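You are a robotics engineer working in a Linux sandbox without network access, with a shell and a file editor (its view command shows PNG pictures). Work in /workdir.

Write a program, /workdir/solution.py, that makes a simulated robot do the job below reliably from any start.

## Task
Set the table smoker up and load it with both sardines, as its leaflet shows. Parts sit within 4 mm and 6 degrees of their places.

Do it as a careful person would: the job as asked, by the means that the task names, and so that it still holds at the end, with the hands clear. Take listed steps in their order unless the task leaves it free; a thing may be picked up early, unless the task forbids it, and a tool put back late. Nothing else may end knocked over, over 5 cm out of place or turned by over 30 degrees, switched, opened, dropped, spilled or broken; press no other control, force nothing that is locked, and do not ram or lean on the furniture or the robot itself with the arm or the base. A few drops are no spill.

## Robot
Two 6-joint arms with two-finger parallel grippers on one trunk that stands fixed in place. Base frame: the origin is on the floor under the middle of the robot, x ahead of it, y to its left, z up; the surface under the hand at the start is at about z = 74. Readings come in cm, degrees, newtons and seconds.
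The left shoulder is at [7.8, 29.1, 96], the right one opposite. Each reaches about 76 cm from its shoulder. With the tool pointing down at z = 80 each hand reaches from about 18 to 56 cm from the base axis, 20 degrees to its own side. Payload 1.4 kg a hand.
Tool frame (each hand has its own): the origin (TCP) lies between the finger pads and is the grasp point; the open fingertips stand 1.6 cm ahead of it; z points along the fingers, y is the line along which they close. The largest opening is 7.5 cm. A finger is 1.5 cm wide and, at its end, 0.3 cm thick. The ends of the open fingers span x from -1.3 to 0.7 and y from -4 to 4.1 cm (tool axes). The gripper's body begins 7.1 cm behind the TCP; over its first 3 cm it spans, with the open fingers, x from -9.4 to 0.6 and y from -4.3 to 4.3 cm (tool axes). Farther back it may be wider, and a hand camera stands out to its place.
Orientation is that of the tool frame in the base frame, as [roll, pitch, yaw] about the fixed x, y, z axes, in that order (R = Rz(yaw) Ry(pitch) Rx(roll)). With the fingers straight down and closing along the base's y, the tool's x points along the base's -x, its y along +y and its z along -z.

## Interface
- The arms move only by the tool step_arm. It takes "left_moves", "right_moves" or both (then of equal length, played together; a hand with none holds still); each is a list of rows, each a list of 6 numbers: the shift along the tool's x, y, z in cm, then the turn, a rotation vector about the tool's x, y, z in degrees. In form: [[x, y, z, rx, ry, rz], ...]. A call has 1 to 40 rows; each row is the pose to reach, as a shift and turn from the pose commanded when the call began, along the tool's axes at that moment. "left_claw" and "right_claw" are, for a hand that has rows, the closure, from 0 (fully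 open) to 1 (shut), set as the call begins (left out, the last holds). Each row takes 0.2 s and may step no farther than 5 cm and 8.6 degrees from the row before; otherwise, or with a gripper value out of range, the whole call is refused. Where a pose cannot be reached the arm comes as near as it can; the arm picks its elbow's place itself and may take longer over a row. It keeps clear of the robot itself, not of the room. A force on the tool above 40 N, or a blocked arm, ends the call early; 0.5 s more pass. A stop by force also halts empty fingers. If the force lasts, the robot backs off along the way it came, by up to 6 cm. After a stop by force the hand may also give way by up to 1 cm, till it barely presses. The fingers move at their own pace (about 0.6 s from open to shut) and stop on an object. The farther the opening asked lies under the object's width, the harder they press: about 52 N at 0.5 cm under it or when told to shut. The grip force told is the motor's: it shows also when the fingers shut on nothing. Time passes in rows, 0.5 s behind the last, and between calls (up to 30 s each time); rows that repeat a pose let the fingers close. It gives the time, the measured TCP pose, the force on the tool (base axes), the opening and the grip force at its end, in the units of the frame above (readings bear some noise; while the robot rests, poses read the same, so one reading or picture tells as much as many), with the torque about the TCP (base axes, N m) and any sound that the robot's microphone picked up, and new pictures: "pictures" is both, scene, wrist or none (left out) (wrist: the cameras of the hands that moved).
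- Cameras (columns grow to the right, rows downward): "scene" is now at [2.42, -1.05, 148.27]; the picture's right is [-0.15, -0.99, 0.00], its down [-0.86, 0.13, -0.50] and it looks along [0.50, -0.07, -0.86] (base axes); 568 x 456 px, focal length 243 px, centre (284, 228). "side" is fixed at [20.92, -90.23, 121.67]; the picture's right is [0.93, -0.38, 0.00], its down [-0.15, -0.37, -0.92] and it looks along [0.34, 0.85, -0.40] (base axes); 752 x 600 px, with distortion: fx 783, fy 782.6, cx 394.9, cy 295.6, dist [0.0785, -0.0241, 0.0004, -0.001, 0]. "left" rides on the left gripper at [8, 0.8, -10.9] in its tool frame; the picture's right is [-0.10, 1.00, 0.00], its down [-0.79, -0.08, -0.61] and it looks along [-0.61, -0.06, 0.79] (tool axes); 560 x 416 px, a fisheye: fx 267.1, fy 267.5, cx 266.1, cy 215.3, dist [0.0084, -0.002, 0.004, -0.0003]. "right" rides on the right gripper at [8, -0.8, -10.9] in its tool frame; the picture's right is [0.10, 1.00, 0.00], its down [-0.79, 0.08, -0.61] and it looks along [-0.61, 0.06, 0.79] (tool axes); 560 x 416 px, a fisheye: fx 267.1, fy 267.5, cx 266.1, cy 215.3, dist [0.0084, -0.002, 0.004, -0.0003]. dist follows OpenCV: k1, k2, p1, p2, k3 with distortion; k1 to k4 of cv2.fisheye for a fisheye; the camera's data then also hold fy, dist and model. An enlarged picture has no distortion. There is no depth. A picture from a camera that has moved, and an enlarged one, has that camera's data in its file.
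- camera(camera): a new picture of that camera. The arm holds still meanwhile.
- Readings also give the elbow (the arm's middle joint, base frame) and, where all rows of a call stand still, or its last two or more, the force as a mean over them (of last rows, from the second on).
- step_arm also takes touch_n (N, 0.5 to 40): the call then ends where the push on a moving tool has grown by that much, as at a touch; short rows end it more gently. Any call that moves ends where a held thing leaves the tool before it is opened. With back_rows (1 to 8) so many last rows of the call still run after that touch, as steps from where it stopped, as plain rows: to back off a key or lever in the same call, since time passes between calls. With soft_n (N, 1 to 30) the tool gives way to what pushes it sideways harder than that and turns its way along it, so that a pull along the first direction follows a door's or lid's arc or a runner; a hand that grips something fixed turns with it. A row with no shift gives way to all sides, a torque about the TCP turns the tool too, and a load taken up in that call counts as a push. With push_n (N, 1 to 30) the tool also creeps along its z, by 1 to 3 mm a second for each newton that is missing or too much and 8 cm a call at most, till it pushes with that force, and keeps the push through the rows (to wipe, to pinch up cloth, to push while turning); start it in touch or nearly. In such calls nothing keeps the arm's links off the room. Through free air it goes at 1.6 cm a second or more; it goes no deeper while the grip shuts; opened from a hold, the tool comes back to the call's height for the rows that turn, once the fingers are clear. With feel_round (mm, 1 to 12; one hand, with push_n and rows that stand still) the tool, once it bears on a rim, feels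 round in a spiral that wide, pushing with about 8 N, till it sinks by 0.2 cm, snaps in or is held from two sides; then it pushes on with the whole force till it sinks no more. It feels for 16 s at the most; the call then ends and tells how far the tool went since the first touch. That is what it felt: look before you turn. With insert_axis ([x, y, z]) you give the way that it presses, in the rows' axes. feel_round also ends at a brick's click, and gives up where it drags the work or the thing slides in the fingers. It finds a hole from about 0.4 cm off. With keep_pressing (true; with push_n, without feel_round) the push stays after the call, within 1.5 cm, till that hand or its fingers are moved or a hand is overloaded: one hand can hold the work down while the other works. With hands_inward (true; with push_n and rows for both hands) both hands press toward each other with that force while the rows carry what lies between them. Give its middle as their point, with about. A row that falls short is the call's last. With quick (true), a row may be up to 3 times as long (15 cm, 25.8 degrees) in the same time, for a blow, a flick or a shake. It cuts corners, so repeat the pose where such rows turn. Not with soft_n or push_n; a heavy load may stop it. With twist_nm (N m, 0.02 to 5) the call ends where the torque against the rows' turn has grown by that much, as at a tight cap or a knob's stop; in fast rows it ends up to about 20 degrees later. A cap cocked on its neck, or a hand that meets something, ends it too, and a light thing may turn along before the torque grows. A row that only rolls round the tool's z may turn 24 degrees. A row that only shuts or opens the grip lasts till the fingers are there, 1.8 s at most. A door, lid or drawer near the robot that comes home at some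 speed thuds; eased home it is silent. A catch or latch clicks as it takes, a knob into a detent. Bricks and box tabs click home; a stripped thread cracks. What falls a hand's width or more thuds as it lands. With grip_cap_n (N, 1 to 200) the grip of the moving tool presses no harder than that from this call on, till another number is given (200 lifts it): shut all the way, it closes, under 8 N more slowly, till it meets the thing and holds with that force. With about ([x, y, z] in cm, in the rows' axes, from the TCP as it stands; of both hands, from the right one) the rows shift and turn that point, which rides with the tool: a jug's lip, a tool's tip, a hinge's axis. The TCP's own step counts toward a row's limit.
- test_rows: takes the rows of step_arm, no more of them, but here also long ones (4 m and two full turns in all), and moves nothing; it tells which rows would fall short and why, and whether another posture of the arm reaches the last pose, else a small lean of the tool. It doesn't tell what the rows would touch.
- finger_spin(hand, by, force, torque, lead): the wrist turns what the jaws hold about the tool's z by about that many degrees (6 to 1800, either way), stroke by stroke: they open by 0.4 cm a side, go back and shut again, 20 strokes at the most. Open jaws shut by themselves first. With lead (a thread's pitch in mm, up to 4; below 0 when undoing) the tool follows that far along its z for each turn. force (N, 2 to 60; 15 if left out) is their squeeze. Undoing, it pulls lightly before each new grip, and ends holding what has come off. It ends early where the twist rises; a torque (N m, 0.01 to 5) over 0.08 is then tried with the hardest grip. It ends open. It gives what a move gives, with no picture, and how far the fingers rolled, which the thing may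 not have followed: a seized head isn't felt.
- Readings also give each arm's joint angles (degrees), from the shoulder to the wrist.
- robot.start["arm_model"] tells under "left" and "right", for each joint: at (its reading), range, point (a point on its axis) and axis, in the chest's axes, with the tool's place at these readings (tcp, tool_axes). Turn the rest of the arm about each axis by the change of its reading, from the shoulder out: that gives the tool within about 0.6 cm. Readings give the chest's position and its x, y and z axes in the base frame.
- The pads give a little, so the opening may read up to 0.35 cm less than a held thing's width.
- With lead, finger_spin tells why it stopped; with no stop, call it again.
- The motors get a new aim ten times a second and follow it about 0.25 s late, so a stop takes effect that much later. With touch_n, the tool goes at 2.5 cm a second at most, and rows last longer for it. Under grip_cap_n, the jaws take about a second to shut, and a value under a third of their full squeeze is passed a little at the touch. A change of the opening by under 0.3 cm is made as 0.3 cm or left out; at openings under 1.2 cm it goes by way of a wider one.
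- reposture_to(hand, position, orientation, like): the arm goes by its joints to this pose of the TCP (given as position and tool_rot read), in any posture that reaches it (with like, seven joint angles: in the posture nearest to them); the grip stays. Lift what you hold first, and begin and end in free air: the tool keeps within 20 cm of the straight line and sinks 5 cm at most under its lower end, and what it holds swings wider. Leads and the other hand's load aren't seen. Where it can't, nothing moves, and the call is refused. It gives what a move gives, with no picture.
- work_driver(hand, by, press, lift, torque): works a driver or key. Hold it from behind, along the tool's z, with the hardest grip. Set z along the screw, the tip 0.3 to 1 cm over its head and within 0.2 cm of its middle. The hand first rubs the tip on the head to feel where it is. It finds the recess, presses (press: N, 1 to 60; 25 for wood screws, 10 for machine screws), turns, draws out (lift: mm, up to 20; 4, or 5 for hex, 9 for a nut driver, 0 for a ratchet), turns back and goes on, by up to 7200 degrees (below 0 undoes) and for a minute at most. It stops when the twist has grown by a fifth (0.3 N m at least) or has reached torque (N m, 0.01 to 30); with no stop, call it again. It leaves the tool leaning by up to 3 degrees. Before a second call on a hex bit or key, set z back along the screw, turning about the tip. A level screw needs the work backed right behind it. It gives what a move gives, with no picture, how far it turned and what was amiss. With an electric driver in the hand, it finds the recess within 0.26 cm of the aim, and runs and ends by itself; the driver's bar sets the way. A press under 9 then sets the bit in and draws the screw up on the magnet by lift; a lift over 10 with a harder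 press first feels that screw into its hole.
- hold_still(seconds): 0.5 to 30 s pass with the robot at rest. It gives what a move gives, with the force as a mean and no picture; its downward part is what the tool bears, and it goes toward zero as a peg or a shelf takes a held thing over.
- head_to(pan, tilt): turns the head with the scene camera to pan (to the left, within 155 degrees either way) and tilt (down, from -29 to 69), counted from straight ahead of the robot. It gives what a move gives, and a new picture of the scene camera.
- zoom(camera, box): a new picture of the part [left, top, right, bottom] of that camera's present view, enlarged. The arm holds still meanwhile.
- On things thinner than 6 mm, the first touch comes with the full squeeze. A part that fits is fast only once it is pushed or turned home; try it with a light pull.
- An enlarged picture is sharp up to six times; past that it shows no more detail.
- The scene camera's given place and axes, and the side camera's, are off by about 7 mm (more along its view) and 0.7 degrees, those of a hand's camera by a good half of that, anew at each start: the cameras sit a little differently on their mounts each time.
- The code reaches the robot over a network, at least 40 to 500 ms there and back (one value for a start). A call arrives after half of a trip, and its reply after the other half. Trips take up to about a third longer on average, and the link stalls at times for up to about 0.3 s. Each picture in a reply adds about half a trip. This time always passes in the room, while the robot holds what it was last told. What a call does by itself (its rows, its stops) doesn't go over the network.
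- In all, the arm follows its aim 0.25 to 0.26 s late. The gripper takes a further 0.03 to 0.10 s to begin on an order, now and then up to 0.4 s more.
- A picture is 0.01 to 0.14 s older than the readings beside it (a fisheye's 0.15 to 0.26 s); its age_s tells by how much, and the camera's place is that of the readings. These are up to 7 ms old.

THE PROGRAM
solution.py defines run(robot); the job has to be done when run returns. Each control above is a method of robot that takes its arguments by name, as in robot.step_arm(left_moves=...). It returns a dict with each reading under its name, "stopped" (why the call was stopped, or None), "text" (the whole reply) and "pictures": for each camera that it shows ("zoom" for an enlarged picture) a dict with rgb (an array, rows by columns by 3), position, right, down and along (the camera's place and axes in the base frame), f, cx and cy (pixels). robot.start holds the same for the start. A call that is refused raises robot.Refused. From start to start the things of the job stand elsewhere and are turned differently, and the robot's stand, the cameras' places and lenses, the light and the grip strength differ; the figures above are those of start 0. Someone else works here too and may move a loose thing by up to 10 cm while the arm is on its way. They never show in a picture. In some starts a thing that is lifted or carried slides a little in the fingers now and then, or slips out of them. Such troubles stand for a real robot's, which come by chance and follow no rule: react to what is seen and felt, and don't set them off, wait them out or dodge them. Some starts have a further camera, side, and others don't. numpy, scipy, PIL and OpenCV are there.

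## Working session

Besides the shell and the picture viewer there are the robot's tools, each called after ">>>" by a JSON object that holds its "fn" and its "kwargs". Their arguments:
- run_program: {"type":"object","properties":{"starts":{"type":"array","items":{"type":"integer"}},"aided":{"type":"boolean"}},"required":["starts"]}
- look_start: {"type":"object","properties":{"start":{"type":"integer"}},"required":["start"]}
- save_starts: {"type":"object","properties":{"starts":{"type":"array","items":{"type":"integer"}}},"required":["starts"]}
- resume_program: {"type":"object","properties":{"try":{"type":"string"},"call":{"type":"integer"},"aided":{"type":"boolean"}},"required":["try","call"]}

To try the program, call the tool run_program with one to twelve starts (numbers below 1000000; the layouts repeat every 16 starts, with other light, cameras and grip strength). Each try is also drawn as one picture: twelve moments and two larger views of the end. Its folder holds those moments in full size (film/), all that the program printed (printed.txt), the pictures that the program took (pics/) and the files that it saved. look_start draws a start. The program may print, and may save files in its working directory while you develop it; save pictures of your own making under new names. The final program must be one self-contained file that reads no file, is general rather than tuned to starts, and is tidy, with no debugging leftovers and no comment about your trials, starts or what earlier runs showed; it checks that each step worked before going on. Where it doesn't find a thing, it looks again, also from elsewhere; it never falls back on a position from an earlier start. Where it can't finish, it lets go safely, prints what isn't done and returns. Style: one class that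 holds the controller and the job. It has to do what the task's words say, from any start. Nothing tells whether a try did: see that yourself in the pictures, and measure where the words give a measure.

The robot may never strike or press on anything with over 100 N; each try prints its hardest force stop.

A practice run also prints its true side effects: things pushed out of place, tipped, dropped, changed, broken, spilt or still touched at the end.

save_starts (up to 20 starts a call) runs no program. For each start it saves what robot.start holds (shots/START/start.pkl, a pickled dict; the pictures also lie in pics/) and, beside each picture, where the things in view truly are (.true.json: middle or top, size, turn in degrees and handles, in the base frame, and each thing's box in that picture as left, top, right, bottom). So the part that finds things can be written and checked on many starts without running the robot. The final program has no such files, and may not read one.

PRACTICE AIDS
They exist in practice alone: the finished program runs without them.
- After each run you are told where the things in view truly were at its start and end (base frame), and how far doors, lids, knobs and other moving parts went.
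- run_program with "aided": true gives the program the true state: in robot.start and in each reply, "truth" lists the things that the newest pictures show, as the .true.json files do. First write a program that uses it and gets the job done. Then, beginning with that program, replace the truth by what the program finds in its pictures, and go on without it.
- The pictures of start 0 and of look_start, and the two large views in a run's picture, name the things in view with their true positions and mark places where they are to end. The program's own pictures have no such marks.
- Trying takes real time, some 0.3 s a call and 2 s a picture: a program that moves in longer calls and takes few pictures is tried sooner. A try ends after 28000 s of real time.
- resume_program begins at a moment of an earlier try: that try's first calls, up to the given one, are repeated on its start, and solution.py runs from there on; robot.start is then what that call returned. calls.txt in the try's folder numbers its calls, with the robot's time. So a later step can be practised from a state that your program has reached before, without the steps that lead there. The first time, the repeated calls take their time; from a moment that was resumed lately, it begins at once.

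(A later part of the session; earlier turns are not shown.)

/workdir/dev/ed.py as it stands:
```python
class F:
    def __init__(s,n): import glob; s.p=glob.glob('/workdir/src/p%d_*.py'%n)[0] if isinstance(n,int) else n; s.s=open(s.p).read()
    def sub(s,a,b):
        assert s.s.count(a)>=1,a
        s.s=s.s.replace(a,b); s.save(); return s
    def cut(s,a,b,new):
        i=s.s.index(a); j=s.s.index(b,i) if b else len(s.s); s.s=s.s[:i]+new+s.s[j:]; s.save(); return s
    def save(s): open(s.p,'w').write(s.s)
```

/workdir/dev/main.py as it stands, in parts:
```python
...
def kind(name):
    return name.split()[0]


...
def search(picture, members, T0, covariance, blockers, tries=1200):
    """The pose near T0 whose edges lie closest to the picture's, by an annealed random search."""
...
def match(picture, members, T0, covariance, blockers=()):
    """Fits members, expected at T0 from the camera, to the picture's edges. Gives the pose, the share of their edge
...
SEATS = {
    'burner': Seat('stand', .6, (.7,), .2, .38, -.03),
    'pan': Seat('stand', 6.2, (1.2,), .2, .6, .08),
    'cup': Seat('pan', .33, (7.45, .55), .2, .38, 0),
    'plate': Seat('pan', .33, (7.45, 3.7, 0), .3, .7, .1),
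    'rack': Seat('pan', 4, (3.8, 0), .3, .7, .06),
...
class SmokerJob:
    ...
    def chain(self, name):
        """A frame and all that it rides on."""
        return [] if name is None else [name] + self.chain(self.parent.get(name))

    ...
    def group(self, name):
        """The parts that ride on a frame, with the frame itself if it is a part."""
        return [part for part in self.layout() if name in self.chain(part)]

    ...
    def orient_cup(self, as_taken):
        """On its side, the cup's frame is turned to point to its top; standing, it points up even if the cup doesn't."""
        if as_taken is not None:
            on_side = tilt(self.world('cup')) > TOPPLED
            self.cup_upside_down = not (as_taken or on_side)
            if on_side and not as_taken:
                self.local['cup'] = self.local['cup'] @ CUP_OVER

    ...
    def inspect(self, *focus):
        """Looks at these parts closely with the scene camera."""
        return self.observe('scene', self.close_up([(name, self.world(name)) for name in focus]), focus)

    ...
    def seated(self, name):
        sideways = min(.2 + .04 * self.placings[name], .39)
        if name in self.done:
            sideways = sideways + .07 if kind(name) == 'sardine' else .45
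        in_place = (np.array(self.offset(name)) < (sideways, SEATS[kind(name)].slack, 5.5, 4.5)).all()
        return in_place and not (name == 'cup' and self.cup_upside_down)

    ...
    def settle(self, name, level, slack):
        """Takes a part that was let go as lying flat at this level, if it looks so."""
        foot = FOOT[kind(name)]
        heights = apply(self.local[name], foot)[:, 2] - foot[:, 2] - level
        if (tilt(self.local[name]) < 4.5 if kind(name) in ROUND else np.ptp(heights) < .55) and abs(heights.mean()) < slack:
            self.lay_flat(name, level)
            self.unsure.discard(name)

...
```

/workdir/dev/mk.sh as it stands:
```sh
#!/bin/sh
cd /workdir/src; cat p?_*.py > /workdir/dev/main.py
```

View /workdir/v/a.png

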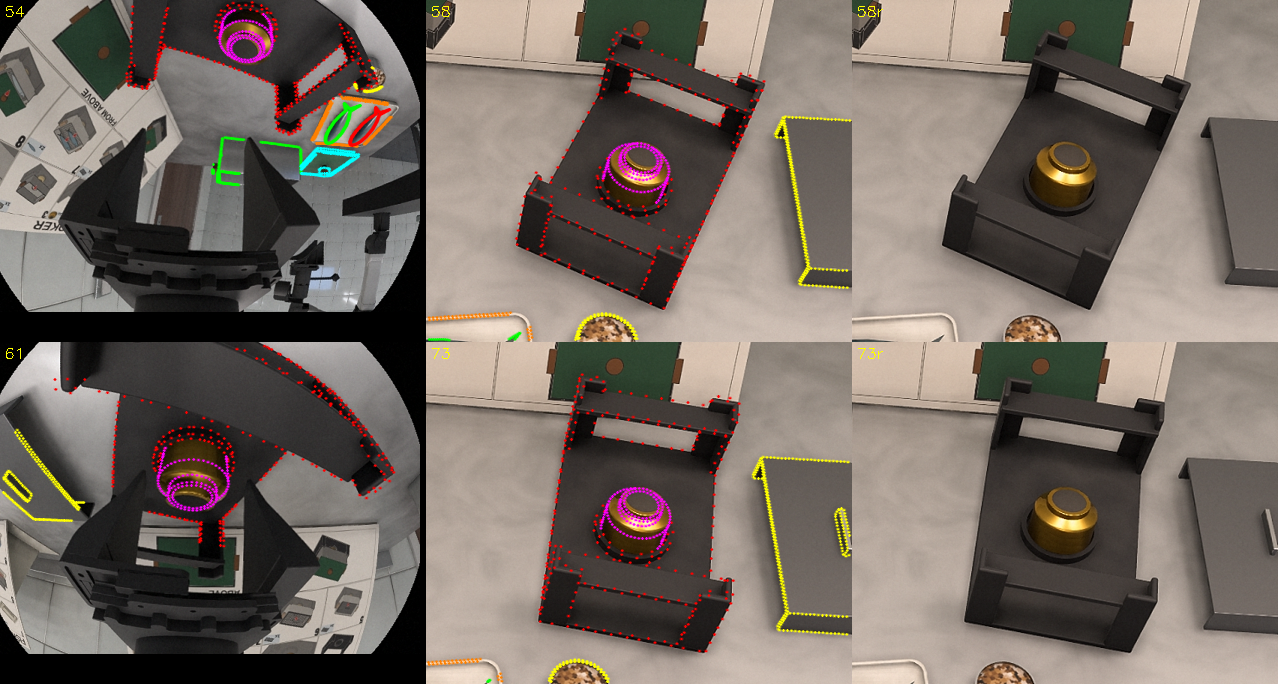

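```bash
cd /workdir/dev; cat > _e.py <<'EOF'
from ed import F
f=F(5)
f.sub('''                self.orient_cup(False)
        self.unsure.add(name)
''','''                self.orient_cup(False)
        self.unsure.update(self.group(name))
''')
f.sub('''            if self.seated(name):
                return True
''','''            if self.seated(name):
                if name in self.unsure:
                    self.settle(name, SEATS[kind(name)].height, SEATS[kind(name)].slack)
                return True
''')
f.sub('''                    fit = self.inspect(*self.chain(name)).get(name)
                    if fit is not None:
''','''                    fit = self.inspect(*self.chain(name)).get(name)
                    if fit is not None and fit < 1 and name in set(self.done) - self.unsure:
                        self.unsure.add(name)
                        fit = self.inspect(*self.chain(name)).get(name)
                    if fit is not None:
''')
EOF
python3 _e.py; sh mk.sh; cat > _t.py <<'EOF'
import glob,re
for p in sorted(glob.glob('/workdir/runs/028_*/trace.txt')+glob.glob('/workdir/runs/03[16]_*/trace.txt')):
    out=[]; cur=None
    for l in open(p):
        m=re.match(r'PICK (\w+) ?\d? (\w+) lean (-?\d+)',l)
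        if m:
            if cur and cur[0]=='stand' and not cur[4]: out.append('(stand ok %d lean %s)'%(cur[2],cur[1]))
            cur=[m[1],m[3],0,None,False,0]
        if cur and l.startswith('  grip') and ' 0.0 ->' in l: cur[3]=l.split()[-2:]
        if cur and cur[3] and l.startswith('  move'): cur[2]+=1; cur[5]=re.search(r'F (\[.*\])',l)[1]
        if l.startswith('DROP'): out.append('%s lean %s move %d grip %s F%s;'%(cur[0].upper(),cur[1],cur[2],'/'.join(cur[3]),cur[5])); cur[4]=True
    print(p.split('/')[-2],*out)
EOF
python3 _t.py
```

```text
028_start53 (stand ok 9 lean 20)
028_start54 (stand ok 9 lean 25) LID lean 35 move 0 grip 2.66/52.2 F0;
028_start55 STAND lean 30 move 1 grip 6.16/50.3 F[2 0 -10]; STAND lean 25 move 1 grip 6.16/49.8 F[2 1 -10]; (stand ok 37 lean 25) PLATE lean 20 move 1 grip 0.3/50.0 F[1 1 -13];
028_start56 (stand ok 6 lean 20) (stand ok 4 lean 10)
028_start60 (stand ok 6 lean 30)
028_start61 (stand ok 8 lean 25)
028_start62 (stand ok 8 lean 25)
028_start63 (stand ok 9 lean 30)
028_start64 (stand ok 9 lean 25) PLATE lean 15 move 1 grip 3.91/52.1 F[-1 1 -4]; SARDINE lean 10 move 1 grip 2.63/5.4 F[-1 -1 -3];
028_start67 (stand ok 8 lean 20) PAN lean 20 move 0 grip 0.3/56.4 F0; SARDINE lean 25 move 1 grip 2.6/7.4 F[-0 -1 -2];
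028_start89 STAND lean 45 move 3 grip 5.96/50.6 F[8 3 -7]; STAND lean 35 move 3 grip 6.17/49.8 F[9 -2 -8]; (stand ok 7 lean 35)
028_start90 STAND lean 35 move 3 grip 6.17/53.6 F[3 5 -9]; (stand ok 7 lean 30) CUP lean 30 move 0 grip 4.36/13.9 F0; PLATE lean 30 move 0 grip 3.89/53.8 F0;
031_start65 (stand ok 6 lean 20)
031_start66 STAND lean 15 move 0 grip 6.16/55.1 F0; (stand ok 7 lean 15) PLATE lean 10 move 4 grip 0.29/55.6 F[-0 1 -6];
031_start68 (stand ok 9 lean 30) PLATE lean 20 move 7 grip 3.91/55.0 F[-1 -1 -5];
031_start69 STAND lean 20 move 7 grip 6.16/56.8 F[6 -2 -13]; (stand ok 5 lean 10)
031_start70 (stand ok 10 lean 25)
031_start71 STAND lean 25 move 5 grip 6.17/50.1 F[4 4 -12]; (stand ok 8 lean 25)
031_start72 (stand ok 6 lean 20)
031_start76 (stand ok 6 lean 30)
031_start77 (stand ok 8 lean 25)
031_start78 STAND lean 25 move 4 grip 6.18/49.5 F[-7 -2 -15]; (stand ok 8 lean 20) PLATE lean 25 move 1 grip 0.3/50.2 F[-0 0 -4];
031_start79 (stand ok 9 lean 30)
031_start80 (stand ok 10 lean 25)
036_start81 (stand ok 7 lean 15)
036_start82 (stand ok 7 lean 15)
036_start83
036_start84 BURNER lean 30 move 1 grip 4.8/55.3 F[-2 1 -4]; (stand ok 11 lean 35)
036_start85 STAND lean 25 move 7 grip 6.17/57.0 F[6 -1 -12];
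036_start86 (stand ok 12 lean 25)
036_start87 STAND lean 30 move 8 grip 6.18/50.1 F[-7 0 -15]; (stand ok 5 lean 20)
036_start88 (stand ok 7 lean 20)
036_start92 (stand ok 7 lean 25) CUP lean 20 move 0 grip 4.45/9.0 F0;
036_start93 STAND lean 25 move 1 grip 6.17/50.1 F[0 1 -13]; STAND lean 25 move 5 grip 6.17/49.5 F[-4 2 -14];
036_start94 STAND lean 20 move 1 grip 6.16/49.9 F[0 0 -14]; (stand ok 2 lean 20) (stand ok 5 lean 20)
036_start95 (stand ok 10 lean 30)
```

```bash
cd /workdir; ls; ls dev | head -80; ls runs | tail -5; wc -l src/*.py dev/main.py; ls dev/inject.pkl dev/drops dev/limit 2>&1
```

```text
dev
mont.py
pics
runs
shots
solution.py
src
src_bak10
src_bak11
src_bak3
src_bak4
src_bak5
src_bak6
src_bak7
src_bak8
src_bak9
start0
truth.py
v
__pycache__
_e.py
_t.py
an1.py
an2.py
an3.py
an4.py
an5.py
an6.py
an7.py
arm.py
armdims.py
armv.py
bias.py
calib0.py
cams0.pkl
det1.py
dims.py
ed.py
edges.py
fing.py
fing2.py
fish.py
fish2.py
fish3.py
fish4.py
fish5.py
fish6.py
fish7.py
fish8.py
fish9.py
fishcases.pkl
fishlib.py
fishobs.pkl
fishobs.py
fishset.py
fishtrue.pkl
fishtrue2.pkl
fit.py
gate.py
geo.py
ground.pkl
inject.py
jumps.py
lay.py
loc0.pkl
loc0.py
main.py
mk.sh
ov.py
plot.py
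probe.py
reach.py
rect.py
rel.py
replay.py
rfish.py
rk.py
rk2.py
rl.py
rp.py
servo.py
shp.py
st1.py
st2.py
st3.py
stall.py
stand.py
stand2.py
stops.py
t_askew.py
t_cramp.py
t_cup.py
t_find.py
t_finds.py
t_flip.py
t_flip2.py
t_hand.py
t_hmax.py
t_jump.py
036_start88
036_start92
036_start93
036_start94
036_start95
   154 src/p1_geometry.py
   198 src/p2_shapes.py
   227 src/p3_vision.py
   367 src/p4_plan.py
   895 src/p5_job.py
  1841 dev/main.py
  3682 total
ls: cannot access 'dev/inject.pkl': No such file or directory
ls: cannot access 'dev/drops': No such file or directory
ls: cannot access 'dev/limit': No such file or directory
```

```bash
cd /workdir; cat src/p5_job.py
```

```text
# ---------------------------------------------------------------- the job

PARTS = ('stand', 'pan', 'lid', 'plate', 'burner', 'tray', 'sardine 1', 'sardine 2', 'rack', 'cup')
LEAST_SHARE = {'stand': .55, 'pan': .55, 'lid': .8, 'plate': .8, 'plate overturned': .64, 'burner': .72, 'tray': .75,
               'sardine': .68, 'rack': .6, 'cup': .6}
SQUEEZE, SMALL = {'sardine': 4, 'cup': 14}, ('sardine', 'cup')
HOVER, FISH_BED = 1, .4  # how high the stand is slid, and a fish lies above the foot of the tray or the rack
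HAND_ERROR, LARGEST_HAND_ERROR = spread(.6, 3), 4
HALVES = [(19, 74, -8, 46), (19, 74, -48, 8)]
LOOKOUTS = [(hand, tool((x, side * y, 97), 180, lean), (x - 14, x + 20, side * y - 24, side * y + 24))
            for hand, side in zip(HANDS, (1, -1)) for x, y, lean in ((38, 20, 0), (50, 18, 20))]
PARKED = {'left': tool((28, 38, 97)), 'right': tool((28, -38, 97))}
WEIGHT = {'stand': 11, 'burner': 1.2, 'pan': 4.5, 'cup': .3, 'plate': 2.3, 'rack': 1, 'sardine': .3, 'lid': 4}
GIVE = np.degrees(.01) / np.array([80, 80, 80, 10, 10, 10])  # degrees that a joint yields to one N cm
SAG, FRICTION = np.array([0, -.2, -.1, 0, 0, 0]), np.array([.38, 1.45, .95, .85, .8, .58])
STICTION = np.array([.08, .2, .28, .2, .1, .1])
JOINT_RANGE = np.array([[-140, -20, 19, -87.5, -87.5, -117.5], [140, 110, 170, 87.5, 87.5, 117.5]])
FINGERTIPS = np.array([(.1, 0, 1.2), (-2, 0, 1.2), (.1, 1.5, 1.2), (.1, -1.5, 1.2), (.1, 0, -.5)])
TURN_WEIGHT = 7  # the miss in cm that counts as much as a radian
RESTING_LEAD, LONGEST_LEAD = 7, 7.6  # an aim much farther ahead of the tool makes the arm count as blocked
SEARCH = ((0, 0), (0, 0), (.2, 0), (-.2, 0), (0, .2), (0, -.2), (0, 0))
ROUNDS, MOST_TROUBLES = 50, 10  # for the job, for one step
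Hold = namedtuple('Hold', 'name hand grasp origin lag')


class SmokerJob:
    """Keeps a Kalman filter over the poses of cameras, hands and parts, steers the soft arms by it, and does the job.
    A RuntimeError ends an attempt at a step; the step is then planned anew from what the cameras show."""

    def __init__(self, robot):
        self.robot = robot
        self.parent, self.local, self.given = {}, {}, {}
        frames = ('scene', 'left', 'right', 'left camera', 'right camera') + PARTS
        self.slot = {name: slice(6 * index, 6 * index + 6) for index, name in enumerate(frames)}
        self.covariance = np.zeros((6 * len(frames),) * 2)
        self.opening, self.command, self.lag, self.lag_covariance = {}, {}, {}, {}
        self.unsure, self.lost = set(), set(PARTS)
        self.done, self.flips, self.shunned, self.placings = [], [0, 180], [], dict.fromkeys(STEPS, 0)
        self.hold = self.scene = self.ground = self.attempt = None
        self.cup_upside_down = False
        self.note(robot.start)
        self.put('scene', None, EYE, spread((.7, .7, 1.2), .8))
        for hand in HANDS:
            self.put(hand, None, EYE, HAND_ERROR)
            self.put(hand + ' camera', hand, EYE, spread(.35, .4))
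            self.given[hand + ' camera'] = inv(self.given[hand]) @ camera_pose(robot.start['pictures'][hand])
            self.command[hand] = self.given[hand]
            self.lag[hand] = np.c_[SAG, FRICTION]
            self.lag_covariance[hand] = np.array([np.diag([.6, .2 * friction]) ** 2 for friction in FRICTION])

    # ------------------------------------------------------------ where things are

    def put(self, name, parent, T, covariance):
        """Starts a frame afresh at T in its parent (None: the room)."""
        self.parent[name], self.local[name] = parent, T
        self.covariance[self.slot[name]] = self.covariance[:, self.slot[name]] = 0
        self.doubt(name, covariance)

    def doubt(self, name, covariance):
        self.covariance[self.slot[name], self.slot[name]] += covariance

    def base(self, name):
        return self.world(self.parent[name]) @ self.given.get(name, EYE)

    def world(self, name):
        return EYE if name is None else self.base(name) @ self.local[name]

    def layout(self):
        return {name: self.world(name) for name in PARTS if name in self.local}

    def chain(self, name):
        """A frame and all that it rides on."""
        return [] if name is None else [name] + self.chain(self.parent.get(name))

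    def holder(self, name):
        return next((link for link in self.chain(name) if link in HANDS), None)

    def group(self, name):
        """The parts that ride on a frame, with the frame itself if it is a part."""
        return [part for part in self.layout() if name in self.chain(part)]

    def relative(self, viewer, name):
        """A frame's pose as seen from another, and how nudges of all frames act on it."""
        T, effect = self.world(name), np.zeros((6, len(self.covariance)))
        for sign, frame in ((1, name), (-1, viewer)):
            for link in self.chain(frame):
                effect[:, self.slot[link]] += sign * lever(T[:3, 3] - self.world(link)[:3, 3]) @ both(self.base(link))
        return inv(self.world(viewer)) @ T, both(self.world(viewer)).T @ effect

    def uncertainty(self, viewer, name):
        effect = self.relative(viewer, name)[1]
        return effect @ self.covariance @ effect.T

    def learn(self, viewer, name, information, pull):
        """Takes in evidence on the nudge of a frame's pose as seen from another."""
        effect = self.relative(viewer, name)[1]
        gain = self.covariance @ effect.T @ np.linalg.inv(np.eye(6) + information @ effect @ self.covariance @ effect.T)
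        for frame in self.local:
            self.local[frame] = nudge(self.local[frame], gain[self.slot[frame]] @ pull)
        self.covariance -= gain @ information @ effect @ self.covariance
        self.covariance = (self.covariance + self.covariance.T) / 2

    def lay_flat(self, name, level):
        """Takes in that a part lies flat at this level in its parent."""
        T = self.local[name]
        information = np.diag([0, 0, 1 / .02, 1 / .002, 1 / .002, 0]) ** 2
        self.learn(self.parent[name], name, information, information @ between(T, flat(*T[:2, 3], level, heading(T))))

    def leeway(self, name):
        """How a part may have moved unnoticed, as a covariance in its parent."""
        if name in HANDS:
            return spread(.3, .6)
        if self.parent[name] in HANDS:
            arm = lever(self.local[name][:3, 3])
            roll, swivel = 2 if kind(name) == 'sardine' else .3, .3 if self.opening[self.parent[name]] < 1 else 1.5
            return arm @ spread((.3, .02, .3), (roll, 3, swivel)) @ arm.T
        if name in self.unsure or (kind(name) == 'sardine' and self.parent[name] and name not in self.done):
            return spread(.3, (3, 3, 2))
        play = .2 if self.parent[name] else 1
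        return spread((.4 * play, .4 * play, 0), (0, 0, 3 * play * (kind(name) not in ROUND)))

    # ------------------------------------------------------------ looking

    def note(self, reply):
        for hand in HANDS:
            if hand + '_position' in reply:
                T = pose(reply[hand + '_position'], Rotation.from_euler('xyz', reply[hand + '_tool_rot'], degrees=True).as_matrix())
                if hand in self.local:
                    step = between(self.given[hand], T)
                    way, angle = np.linalg.norm(step[:3]), np.degrees(np.linalg.norm(step[3:]))
                    moved = min(1., 5 * way)
                    self.doubt(hand, spread(.05 * moved + .012 * way + .004 * angle, .15 * moved + .025 * way + .015 * angle))
                    for name in self.layout():
                        if self.parent[name] == hand:
                            self.doubt(name, .002 * moved * self.leeway(name))
                self.given[hand], self.opening[hand] = T, reply[hand + '_opening']
        return reply

    def observe(self, camera, picture, focus):
        """Fits all that a picture shows. Gives for each part in view how well it fits, 1 being enough. Those in focus
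        are also searched for where they may have been moved to, and are noted as lost or as found."""
        eye, hand, edges = inv(self.world(camera)), camera.split()[0], with_edges(picture)
        shown = [name for name, T in self.layout().items() if in_view(picture, apply(eye @ T, SKELETON[kind(name)])).mean() > .15]
        shown.sort(key=lambda name: np.linalg.norm((eye @ self.world(name))[:3, 3]) + 50 * (name in focus) + 50 * (name in self.unsure))
        held = [name for name in shown if self.holder(name)]
        standing, shares = [name for name in shown if name not in held], {}
        if hand in HANDS:
            for name in held:
                shares[name] = self.fit(camera, edges, [name], [name] * (name in focus))
            if held:
                cover = [apply(self.relative(camera, name)[0], SKELETON[kind(name)]) for name in held]
                edges = with_edges(picture, np.vstack(cover))
            else:
                self.sight_fingers(hand, edges)
            steady = [name for name in standing if name not in self.unsure]
            if len(steady) > 1:
                self.fit(camera, edges, steady, [hand])
        for name in standing:
            suspects = [name, hand] if name in self.done and hand in HANDS else [name]
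            shares[name] = self.fit(camera, edges, [name], suspects * (name in focus))
        if hand not in HANDS:
            for name in held:
                shares[name] = self.fit(camera, edges, [name], [self.holder(name), name] * (name in focus))
        for misled in (arm for arm in HANDS if np.linalg.norm(self.local[arm][:3, 3]) > LARGEST_HAND_ERROR):
            self.put(misled, None, EYE, HAND_ERROR)
        shares = {name: share / self.least_share(name) for name, share in shares.items() if share is not None}
        self.lost |= {name for name in focus if shares.get(name, 1) < .65}
        self.lost -= {name for name in focus if shares.get(name, 0) > 1}
        return shares

    def least_share(self, name):
        return LEAST_SHARE[handled_as(name, self.world(name))]

    def fit(self, camera, picture, members, suspects):
        """Fits parts to a picture as one body and takes in the result. If they fit much better with the suspect
        frames shifted, those are taken to have moved. Gives the share of edges found, or None if too few show."""
        name, eye = members[0], inv(self.world(camera))
        blockers = [(gripper_shape(self.opening[hand]), eye @ self.world(hand), .15 if camera.startswith(hand) else .5) for hand in HANDS]
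        blockers += [(shape, eye @ T, .5) for hand in HANDS if not camera.startswith(hand) for shape, T in arm_shapes(hand, self.world(hand))]
        blockers += [(SHAPES[kind(other)], eye @ T, .08) for other, T in self.layout().items() if other not in members]
        shapes = [(SHAPES[kind(member)], self.relative(name, member)[0]) for member in members]
        T, effect = self.relative(camera, name)
        if kind(name) == 'sardine' and len(members) == 1:
            picture = with_edges(picture, picture['cover'], np.linalg.norm(T[:3, 3]))
        expected = effect @ self.covariance @ effect.T + spread(.05, .3)
        least = min(map(self.least_share, members))
        found, moved = match(picture, shapes, T, expected, blockers), 0
        if found.count < 30:
            return None
        if suspects and found.count > 60:
            leeway = sum(effect[:, self.slot[frame]] @ self.leeway(frame) @ effect[:, self.slot[frame]].T for frame in suspects)
            for scale, margin in ((1, .08), (12, .15)):
                if found.share < least or (scale == 1 and len(members) == 1 and name != 'rack'):
                    looser = match(picture, shapes, T, expected + scale * leeway, blockers)
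                    if looser.score * min(1, looser.count / found.count) > found.score + margin and looser.share > .9 * least:
                        found, moved = looser, scale
        if found.share > .75 * least:
            for frame in suspects:
                self.doubt(frame, moved * self.leeway(frame))
            floor = spread(.12, .5) if len(members) > 1 else spread((.03, .03, .3), .25) if camera == 'scene' else spread(.02, .12)
            self.learn(camera, name, *tempered(found, floor))
        if members == ['cup'] and name in self.unsure and found.share > least:
            self.orient_cup(faces_as_taken(picture, found.pose, blockers))
        return found.share if found.count > 60 else None

    def orient_cup(self, as_taken):
        """On its side, the cup's frame is turned to point to its top; standing, it points up even if the cup doesn't."""
        if as_taken is not None:
            on_side = tilt(self.world('cup')) > TOPPLED
            self.cup_upside_down = not (as_taken or on_side)
            if on_side and not as_taken:
                self.local['cup'] = self.local['cup'] @ CUP_OVER

    def sight_fingers(self, hand, picture):
        camera = hand + ' camera'
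        found = match(picture, [(fingers_shape(self.opening[hand]), EYE)], self.relative(camera, hand)[0], self.uncertainty(camera, hand))
        if found.share > .5:
            self.learn(camera, hand, *tempered(found, spread(.05, .5)))

    def look(self, hand, *focus):
        return self.observe(hand + ' camera', self.robot.camera(camera=hand)['pictures'][hand], focus)

    def enlarge(self, points):
        """A picture of these points of the room from the scene camera."""
        pixels = project(self.scene, apply(inv(self.world('scene')), points))
        size = np.array(self.scene['rgb'].shape[1::-1])
        low, high = np.clip(pixels.min(0), 0, size - 30), np.clip(pixels.max(0) + 1, 30, size)
        return self.robot.zoom(camera='scene', box=[int(edge) for edge in np.r_[low, high]])['pictures']['zoom']

    def close_up(self, parts):
        points = np.vstack([apply(T, SKELETON[kind(name)]) for name, T in parts])
        return self.enlarge(np.vstack([points + shift for shift in mirrored([(3, 3, 0)])]))

    def inspect(self, *focus):
        """Looks at these parts closely with the scene camera."""
        return self.observe('scene', self.close_up([(name, self.world(name)) for name in focus]), focus)

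    def overview(self, region):
        return self.enlarge([(x, y, TABLE) for x in region[:2] for y in region[2:]])

    def viewpoints(self):
        """A camera and its pictures of regions of the table: first from the head, then from the free hands."""
        yield 'scene', [(self.overview(region), region) for region in HALVES]
        for hand, place, region in LOOKOUTS:
            if not self.group(hand):
                self.park(HANDS[hand == 'left'])
                self.travel(hand, place)
                picture = self.robot.camera(camera=hand)['pictures'][hand]
                self.observe(hand + ' camera', picture, [])
                yield hand + ' camera', [(picture, region)]

    def find(self):
        """Searches for the lost parts, each with what it bears."""
        for camera, pictures in self.viewpoints():
< truncated lines 257-615 >
... .6)
            if heights().min() < hover - 1:
                self.move(hand, flat(z=hover - heights().min()) @ self.world(hand), pace=.6)
                watch()
            self.steer(name, foot, lambda: above(hover), watch, .55 * clearance)
            self.lower(name, foot, above, max(gate - 1, level), .65 * clearance)
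            watch()
            if heights().max() > max(gate - .45, deep_enough):
                return False
            return gate - 1 < level or self.lower(name, foot, above, level, .65 * clearance) < level + 1

        if from_afar:
            self.travel(hand, above(gates[0] + 3) @ inv(self.local[name]))
            watch()
            self.move(hand, above(gates[0] + 1.6) @ inv(self.local[name]), pace=1)
        watch()
        for attempt, shift in enumerate(SEARCH):
            ahead = [gate for gate in gates if gate < heights().max() + .45] or gates[-1:]
            shift = np.multiply(shift, heights().max() > deep_enough)
            if all(passes(gate, level) for gate, level in zip(ahead, [*np.add(ahead[1:], .8), bottom])):
                if self.is_near(name, foot.mean(0)[None], above(0), .18 + .03 * attempt):
                    break
        if heights().max() > 2:
            raise RuntimeError(f'the {name} does not go into its seat')
        self.placings[name] += 1
        self.let_go(support)

    def put_down(self, goal):
        """Stands the load on the table."""
        name, hand = self.hold[:2]
        self.travel(hand, flat(z=4) @ goal @ inv(self.local[name]))
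        for height in (2, 1):
            self.look(hand, name)
            self.inspect(name)
            self.move(hand, flat(z=height) @ goal @ inv(self.local[name]), pace=1)
        self.lower(name, FOOT[kind(name)], lambda height: flat(z=height) @ goal, -.1, .4)
        self.let_go()

    def release(self):
        """Lowers the load, if there still is one, till it stands on something, and lets go."""
        hand, start = self.hold.hand, self.world(self.hold.hand)
        try:
            if self.group(hand) and not self.is_gripping():
                self.drop()
            elif self.group(hand) and self.hold.name != 'stand':
                self.lower(hand, FINGERTIPS, lambda height: flat(z=height - 8) @ start, 0, 1)
        finally:
            self.let_go()

    def drop(self):
        """Takes the load to have slipped out and fallen."""
        name = self.hold.name
        T = fallen(kind(name), self.world(name), others(self.layout(), *self.group(name)))
        self.put(name, None, T, spread((1, 1, .4), 4))
        self.unsure.add(name)
        self.lost.add(name)

    def let_go(self, support=None):
        """Takes all push out of the hand, opens it, draws it up clear of the part and looks how that lies.
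        The lag that was learnt while dragging the stand is forgotten."""
        (name, hand, grasp, _, lag), self.hold = self.hold, None
        if self.parent[name] == hand:
            T, rocks = self.relative(support, name)[0], kind(name) in ROUND
            doubt = self.uncertainty(support, name) + spread(.12, 3 if rocks else 1.2)
            self.put(name, support, at_rest(T) if rocks else T, doubt)
            if name == 'cup' and self.cup_upside_down:
                self.orient_cup(False)
        self.unsure.update(self.group(name))
        try:
            self.relax(hand, lag if name == 'stand' else self.lag[hand])
        finally:
            self.grip(hand, min(max(grasp.opening, self.opening[hand] + .6), 7.5))
        self.change_load(hand, name)
        away = -self.world(hand)[:3, 2] if grasp.pose[2, 2] > .3 else np.array([0, 0, 1])  # from under a part, straight back
        self.move(hand, *(pose(way * away) @ self.world(hand) for way in (2.5, 5.5)), pace=1.2)
        self.look(hand, name)

    def can_carry_off(self):
        """Whether the load is held and nothing is in its way upward."""
        name, hand = self.hold[:2]
        swept = apply(self.world(name), SKELETON[kind(name)]) + np.arange(1, 9, .25)[:, None, None] * [0, 0, 1]
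        free = room(swept, others(self.layout(), *self.group(name))).min() > .15
        return free and name != 'stand' and self.parent[name] == hand and self.is_gripping()

    # ------------------------------------------------------------ the steps

    def arrange(self):
        """One move toward a stand that the arms reach well: a slide, held by its ring just off the table, or else a
        neighbour put aside. Tells whether there was one to make."""
        layout = self.layout()
        cost, route = best_slide(layout, self.done, self.ground, self.flips)
        neighbour = cost > CRAMPED and clearing(layout, self.done, self.ground, self.flips, cost)
        if neighbour:
            self.shift(*neighbour)
            return True
        hand, grasp, route = stroke(layout, self.done, route, self.shunned)
        if route:
            self.lift('stand', hand, grasp, HOVER)
            lead = np.zeros(2)
            for goal in route + route[-1:]:
                self.move(hand, flat(*lead, HOVER) @ goal @ grasp.pose, pace=.8)
                self.watch_load(closely=True)
                lead = np.clip(lead + .5 * (goal - self.world('stand'))[:2, 3], -1, 1)
            self.lower(hand, FINGERTIPS, lambda height: flat(z=height) @ route[-1] @ grasp.pose, -.2, 1)
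            self.let_go()
        return bool(route)

    def shift(self, name, plan):
        if plan.cost == np.inf:
            raise RuntimeError(f'no hand can move the {name}')
        self.lift(name, plan.hand, plan.grasp)
        self.put_down(plan.goal)

    def drag(self, name, lane):
        """Drags a fish that lies too cramped on the rack for the usual grasps into a lane."""
        costs = access('sardine askew', self.world(name), others(self.layout(), name), 1, self.shunned)
        if costs.min() == np.inf:
            raise RuntimeError(f'no hand reaches the {name}')
        h, index = np.unravel_index(costs.argmin(), costs.shape)
        self.lift(name, HANDS[h], GRASPS['sardine askew'][index], .3)
        T = self.world(name)
        goal = lane @ inv(flat(*T[:2, 3], lane[2, 3], heading(T))) @ self.world(HANDS[h])
        self.move(HANDS[h], goal, pace=.4)
        self.steer(HANDS[h], FINGERTIPS, lambda: goal, self.watch_load, .15)
        self.let_go('pan')

    def step(self, name):
        """Takes a part to its seat, or makes a move that has to come before that."""
        layout, what = self.layout(), kind(name)
        if what in (*ROUND, 'plate') and tilt(layout[name]) > TOPPLED or name == 'cup' and self.cup_upside_down:
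            return self.shift(name, righting(name, layout, self.ground, self.shunned))
        if what == 'sardine' and 'rack' in self.underneath(layout[name]) and crowding(what, layout[name], others(layout, name)).min() == np.inf:
            lanes = [seat_pose(fish, layout, flip) for fish in ('sardine 1', 'sardine 2') for flip in (0, 180)]
            lane = min(lanes, key=lambda lane: np.abs(lane - layout[name]).sum())
            if np.abs(self.miss(name, FOOT[what], lane) @ lane[:3, 1]).max() > .55:
                return self.drag(name, lane)
            layout[name] = lane  # so near it, the fingers find room as they do in it
        if name == 'sardine 1' and self.is_far(name) and 'sardine 2' not in self.done:
            self.flips = list(outlook(layout, self.done, layout['stand'][None], [0, 180])[1])
        goal, from_afar = seat_pose(name, layout, self.flips[0] * (what == 'sardine')), self.is_far(name)
        plan = transfer(name, layout, goal, rise(name), self.ground, self.shunned)
        if from_afar and self.parent[name] is None and (name == 'pan' or name == 'burner' and plan.cost > 2) and self.arrange():
            return
        if from_afar and plan.cost > DETOUR + 1:
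            first = stopover(name, layout, goal, self.ground, self.shunned)
            if first.cost + TOLL < plan.cost:
                return self.shift(name, first)
        if not from_afar and plan.cost == np.inf:
            plan = transfer(name, {**layout, name: self.nearest_seat(name)}, goal, 0, self.ground, self.shunned)
        if plan.cost == np.inf:
            raise RuntimeError(f'no hand reaches the {name} and its seat')
        self.lift(name, plan.hand, plan.grasp, 3.5 if from_afar else .5)
        self.seat(inv(layout[SEATS[what].support]) @ plan.goal, from_afar)

    def is_far(self, name):
        sideways, _, _, angle = self.offset(name)
        return sideways > 1.6 or angle > 15

    def nearest_seat(self, name):
        seats = [seat_pose(name, self.layout(), flip) for flip in (self.flips if kind(name) == 'sardine' else (0, 180))]
        return min(seats, key=lambda T: abs(heading(inv(T) @ self.world(name))))

    def offset(self, name):
        """How far a part is from its seat: sideways, in height, in tilt and in heading."""
        T = inv(self.nearest_seat(name)) @ self.world(name)
        return np.linalg.norm(T[:2, 3]), abs(T[2, 3]), tilt(T), abs(heading(T)) * (kind(name) not in ROUND)

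    def seated(self, name):
        sideways = min(.2 + .04 * self.placings[name], .39)
        if name in self.done:
            sideways = sideways + .07 if kind(name) == 'sardine' else .45
        in_place = (np.array(self.offset(name)) < (sideways, SEATS[kind(name)].slack, 5.5, 4.5)).all()
        return in_place and not (name == 'cup' and self.cup_upside_down)

    def still_seated(self, name):
        """A part that seems to have left its seat is looked at anew: as lying flat, then as lying in any way."""
        for askew in (set(), {name}):
            if self.seated(name):
                if name in self.unsure:
                    self.settle(name, SEATS[kind(name)].height, SEATS[kind(name)].slack)
                return True
            self.unsure |= askew
            self.doubt(name, 25 * self.leeway(name))
            self.inspect(*self.chain(name))
        return False

    def locate(self):
        """Checks where the parts are that nothing covers, and searches for those that are not there."""
        if self.scene is None:
            self.scene = self.note(self.robot.head_to(pan=0, tilt=56))['pictures']['scene']
            self.given['scene'] = camera_pose(self.scene)
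        else:
            fits = [self.observe('scene', self.overview(region), []) for region in HALVES]
            for name in filter(self.is_exposed, self.layout()):
                if name in self.lost | self.unsure or max(shares.get(name, 0) for shares in fits) < 1:
                    fit = self.inspect(*self.chain(name)).get(name)
                    if fit is not None and fit < 1 and name in set(self.done) - self.unsure:
                        self.unsure.add(name)
                        fit = self.inspect(*self.chain(name)).get(name)
                    if fit is not None:
                        (self.lost.add if fit < (.7 if self.parent[name] else 1) else self.lost.discard)(name)
            self.lost = set(filter(self.is_exposed, self.lost))
        if self.lost:
            self.find()
            for hand in HANDS:
                self.park(hand)

    def is_exposed(self, name):
        covered = name in self.done and name != 'pan' and kind(name) != kind(max(self.done, key=STEPS.index))
        return not covered and not self.holder(name)

    def take_stock(self):
        """Frees the hands and takes them out of the way, looks where everything is, and judges what is done."""
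        if self.hold and not self.can_carry_off():
            self.release()
        for hand in HANDS:
            self.park(hand)
        self.locate()
        if self.hold:
            name, hand, grasp, origin, _ = self.hold
            self.put_down(resting_place(name, self.layout(), self.ground, hand, grasp._replace(pose=inv(self.local[name])), origin))
            return self.take_stock()
        if self.ground is None:
            self.ground = known_table(self.layout())
        self.done = [name for name in self.done if not self.is_exposed(name) or self.still_seated(name)]
        for name in self.to_do()[:1]:
            support, level, _, _, slack, _ = SEATS[kind(name)]
            if name in self.unsure and self.offset(name)[0] < 1.6:
                if self.parent[name] != support:
                    self.put(name, support, self.relative(support, name)[0], self.uncertainty(support, name))
                self.settle(name, level, slack)
                if name == 'rack' and name not in self.unsure and self.offset(name)[0] > .5:  # one wire taken for the next
                    self.put(name, support, inv(self.world(support)) @ self.nearest_seat(name), spread((.2, .2, .02), (.1, .1, 1)))
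                self.inspect(*self.chain(name))
            if self.parent[name] == support and name not in self.unsure | self.lost and self.seated(name):
                self.done.append(name)
        for name in self.unsure & {name for name in PARTS if self.parent[name] is None}:
            beds = self.underneath(self.world(name), name) & {'tray', 'rack'}
            self.settle(name, max([TABLE] + [self.world(bed)[2, 3] + FISH_BED for bed in beds]), .6)

    def settle(self, name, level, slack):
        """Takes a part that was let go as lying flat at this level, if it looks so."""
        foot = FOOT[kind(name)]
        heights = apply(self.local[name], foot)[:, 2] - foot[:, 2] - level
        if (tilt(self.local[name]) < 4.5 if kind(name) in ROUND else np.ptp(heights) < .55) and abs(heights.mean()) < slack:
            self.lay_flat(name, level)
            self.unsure.discard(name)

    def to_do(self):
        return [name for name in STEPS if name not in self.done]

    def give_up(self):
        """Puts down what is held where it came from, takes the hands away and tells what is not done."""
        actions = [lambda: self.hold and self.can_carry_off() and self.put_down(self.hold.origin), lambda: self.hold and self.release()]
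        for action in actions + [lambda hand=hand: self.park(hand) for hand in HANDS]:
            try:
                action()
            except (RuntimeError, self.robot.Refused) as trouble:
                print(trouble)
        print('Not done:', ', '.join(self.to_do()) or 'the last check')

    def run(self):
        troubles = Counter()
        for _ in range(ROUNDS):
            try:
                self.attempt = None
                self.take_stock()
                if not self.to_do():
                    return print('The smoker is set up and loaded.')
                self.step(self.to_do()[0])
            except (RuntimeError, self.robot.Refused) as trouble:
                print(trouble)
                self.shunned += [(hand, self.world(hand)) for hand in HANDS] + [self.attempt] * bool(self.attempt)
                troubles[len(self.done)] += 1
                if troubles[len(self.done)] == MOST_TROUBLES:
                    break
        self.give_up()


def run(robot):
    SmokerJob(robot).run()
```

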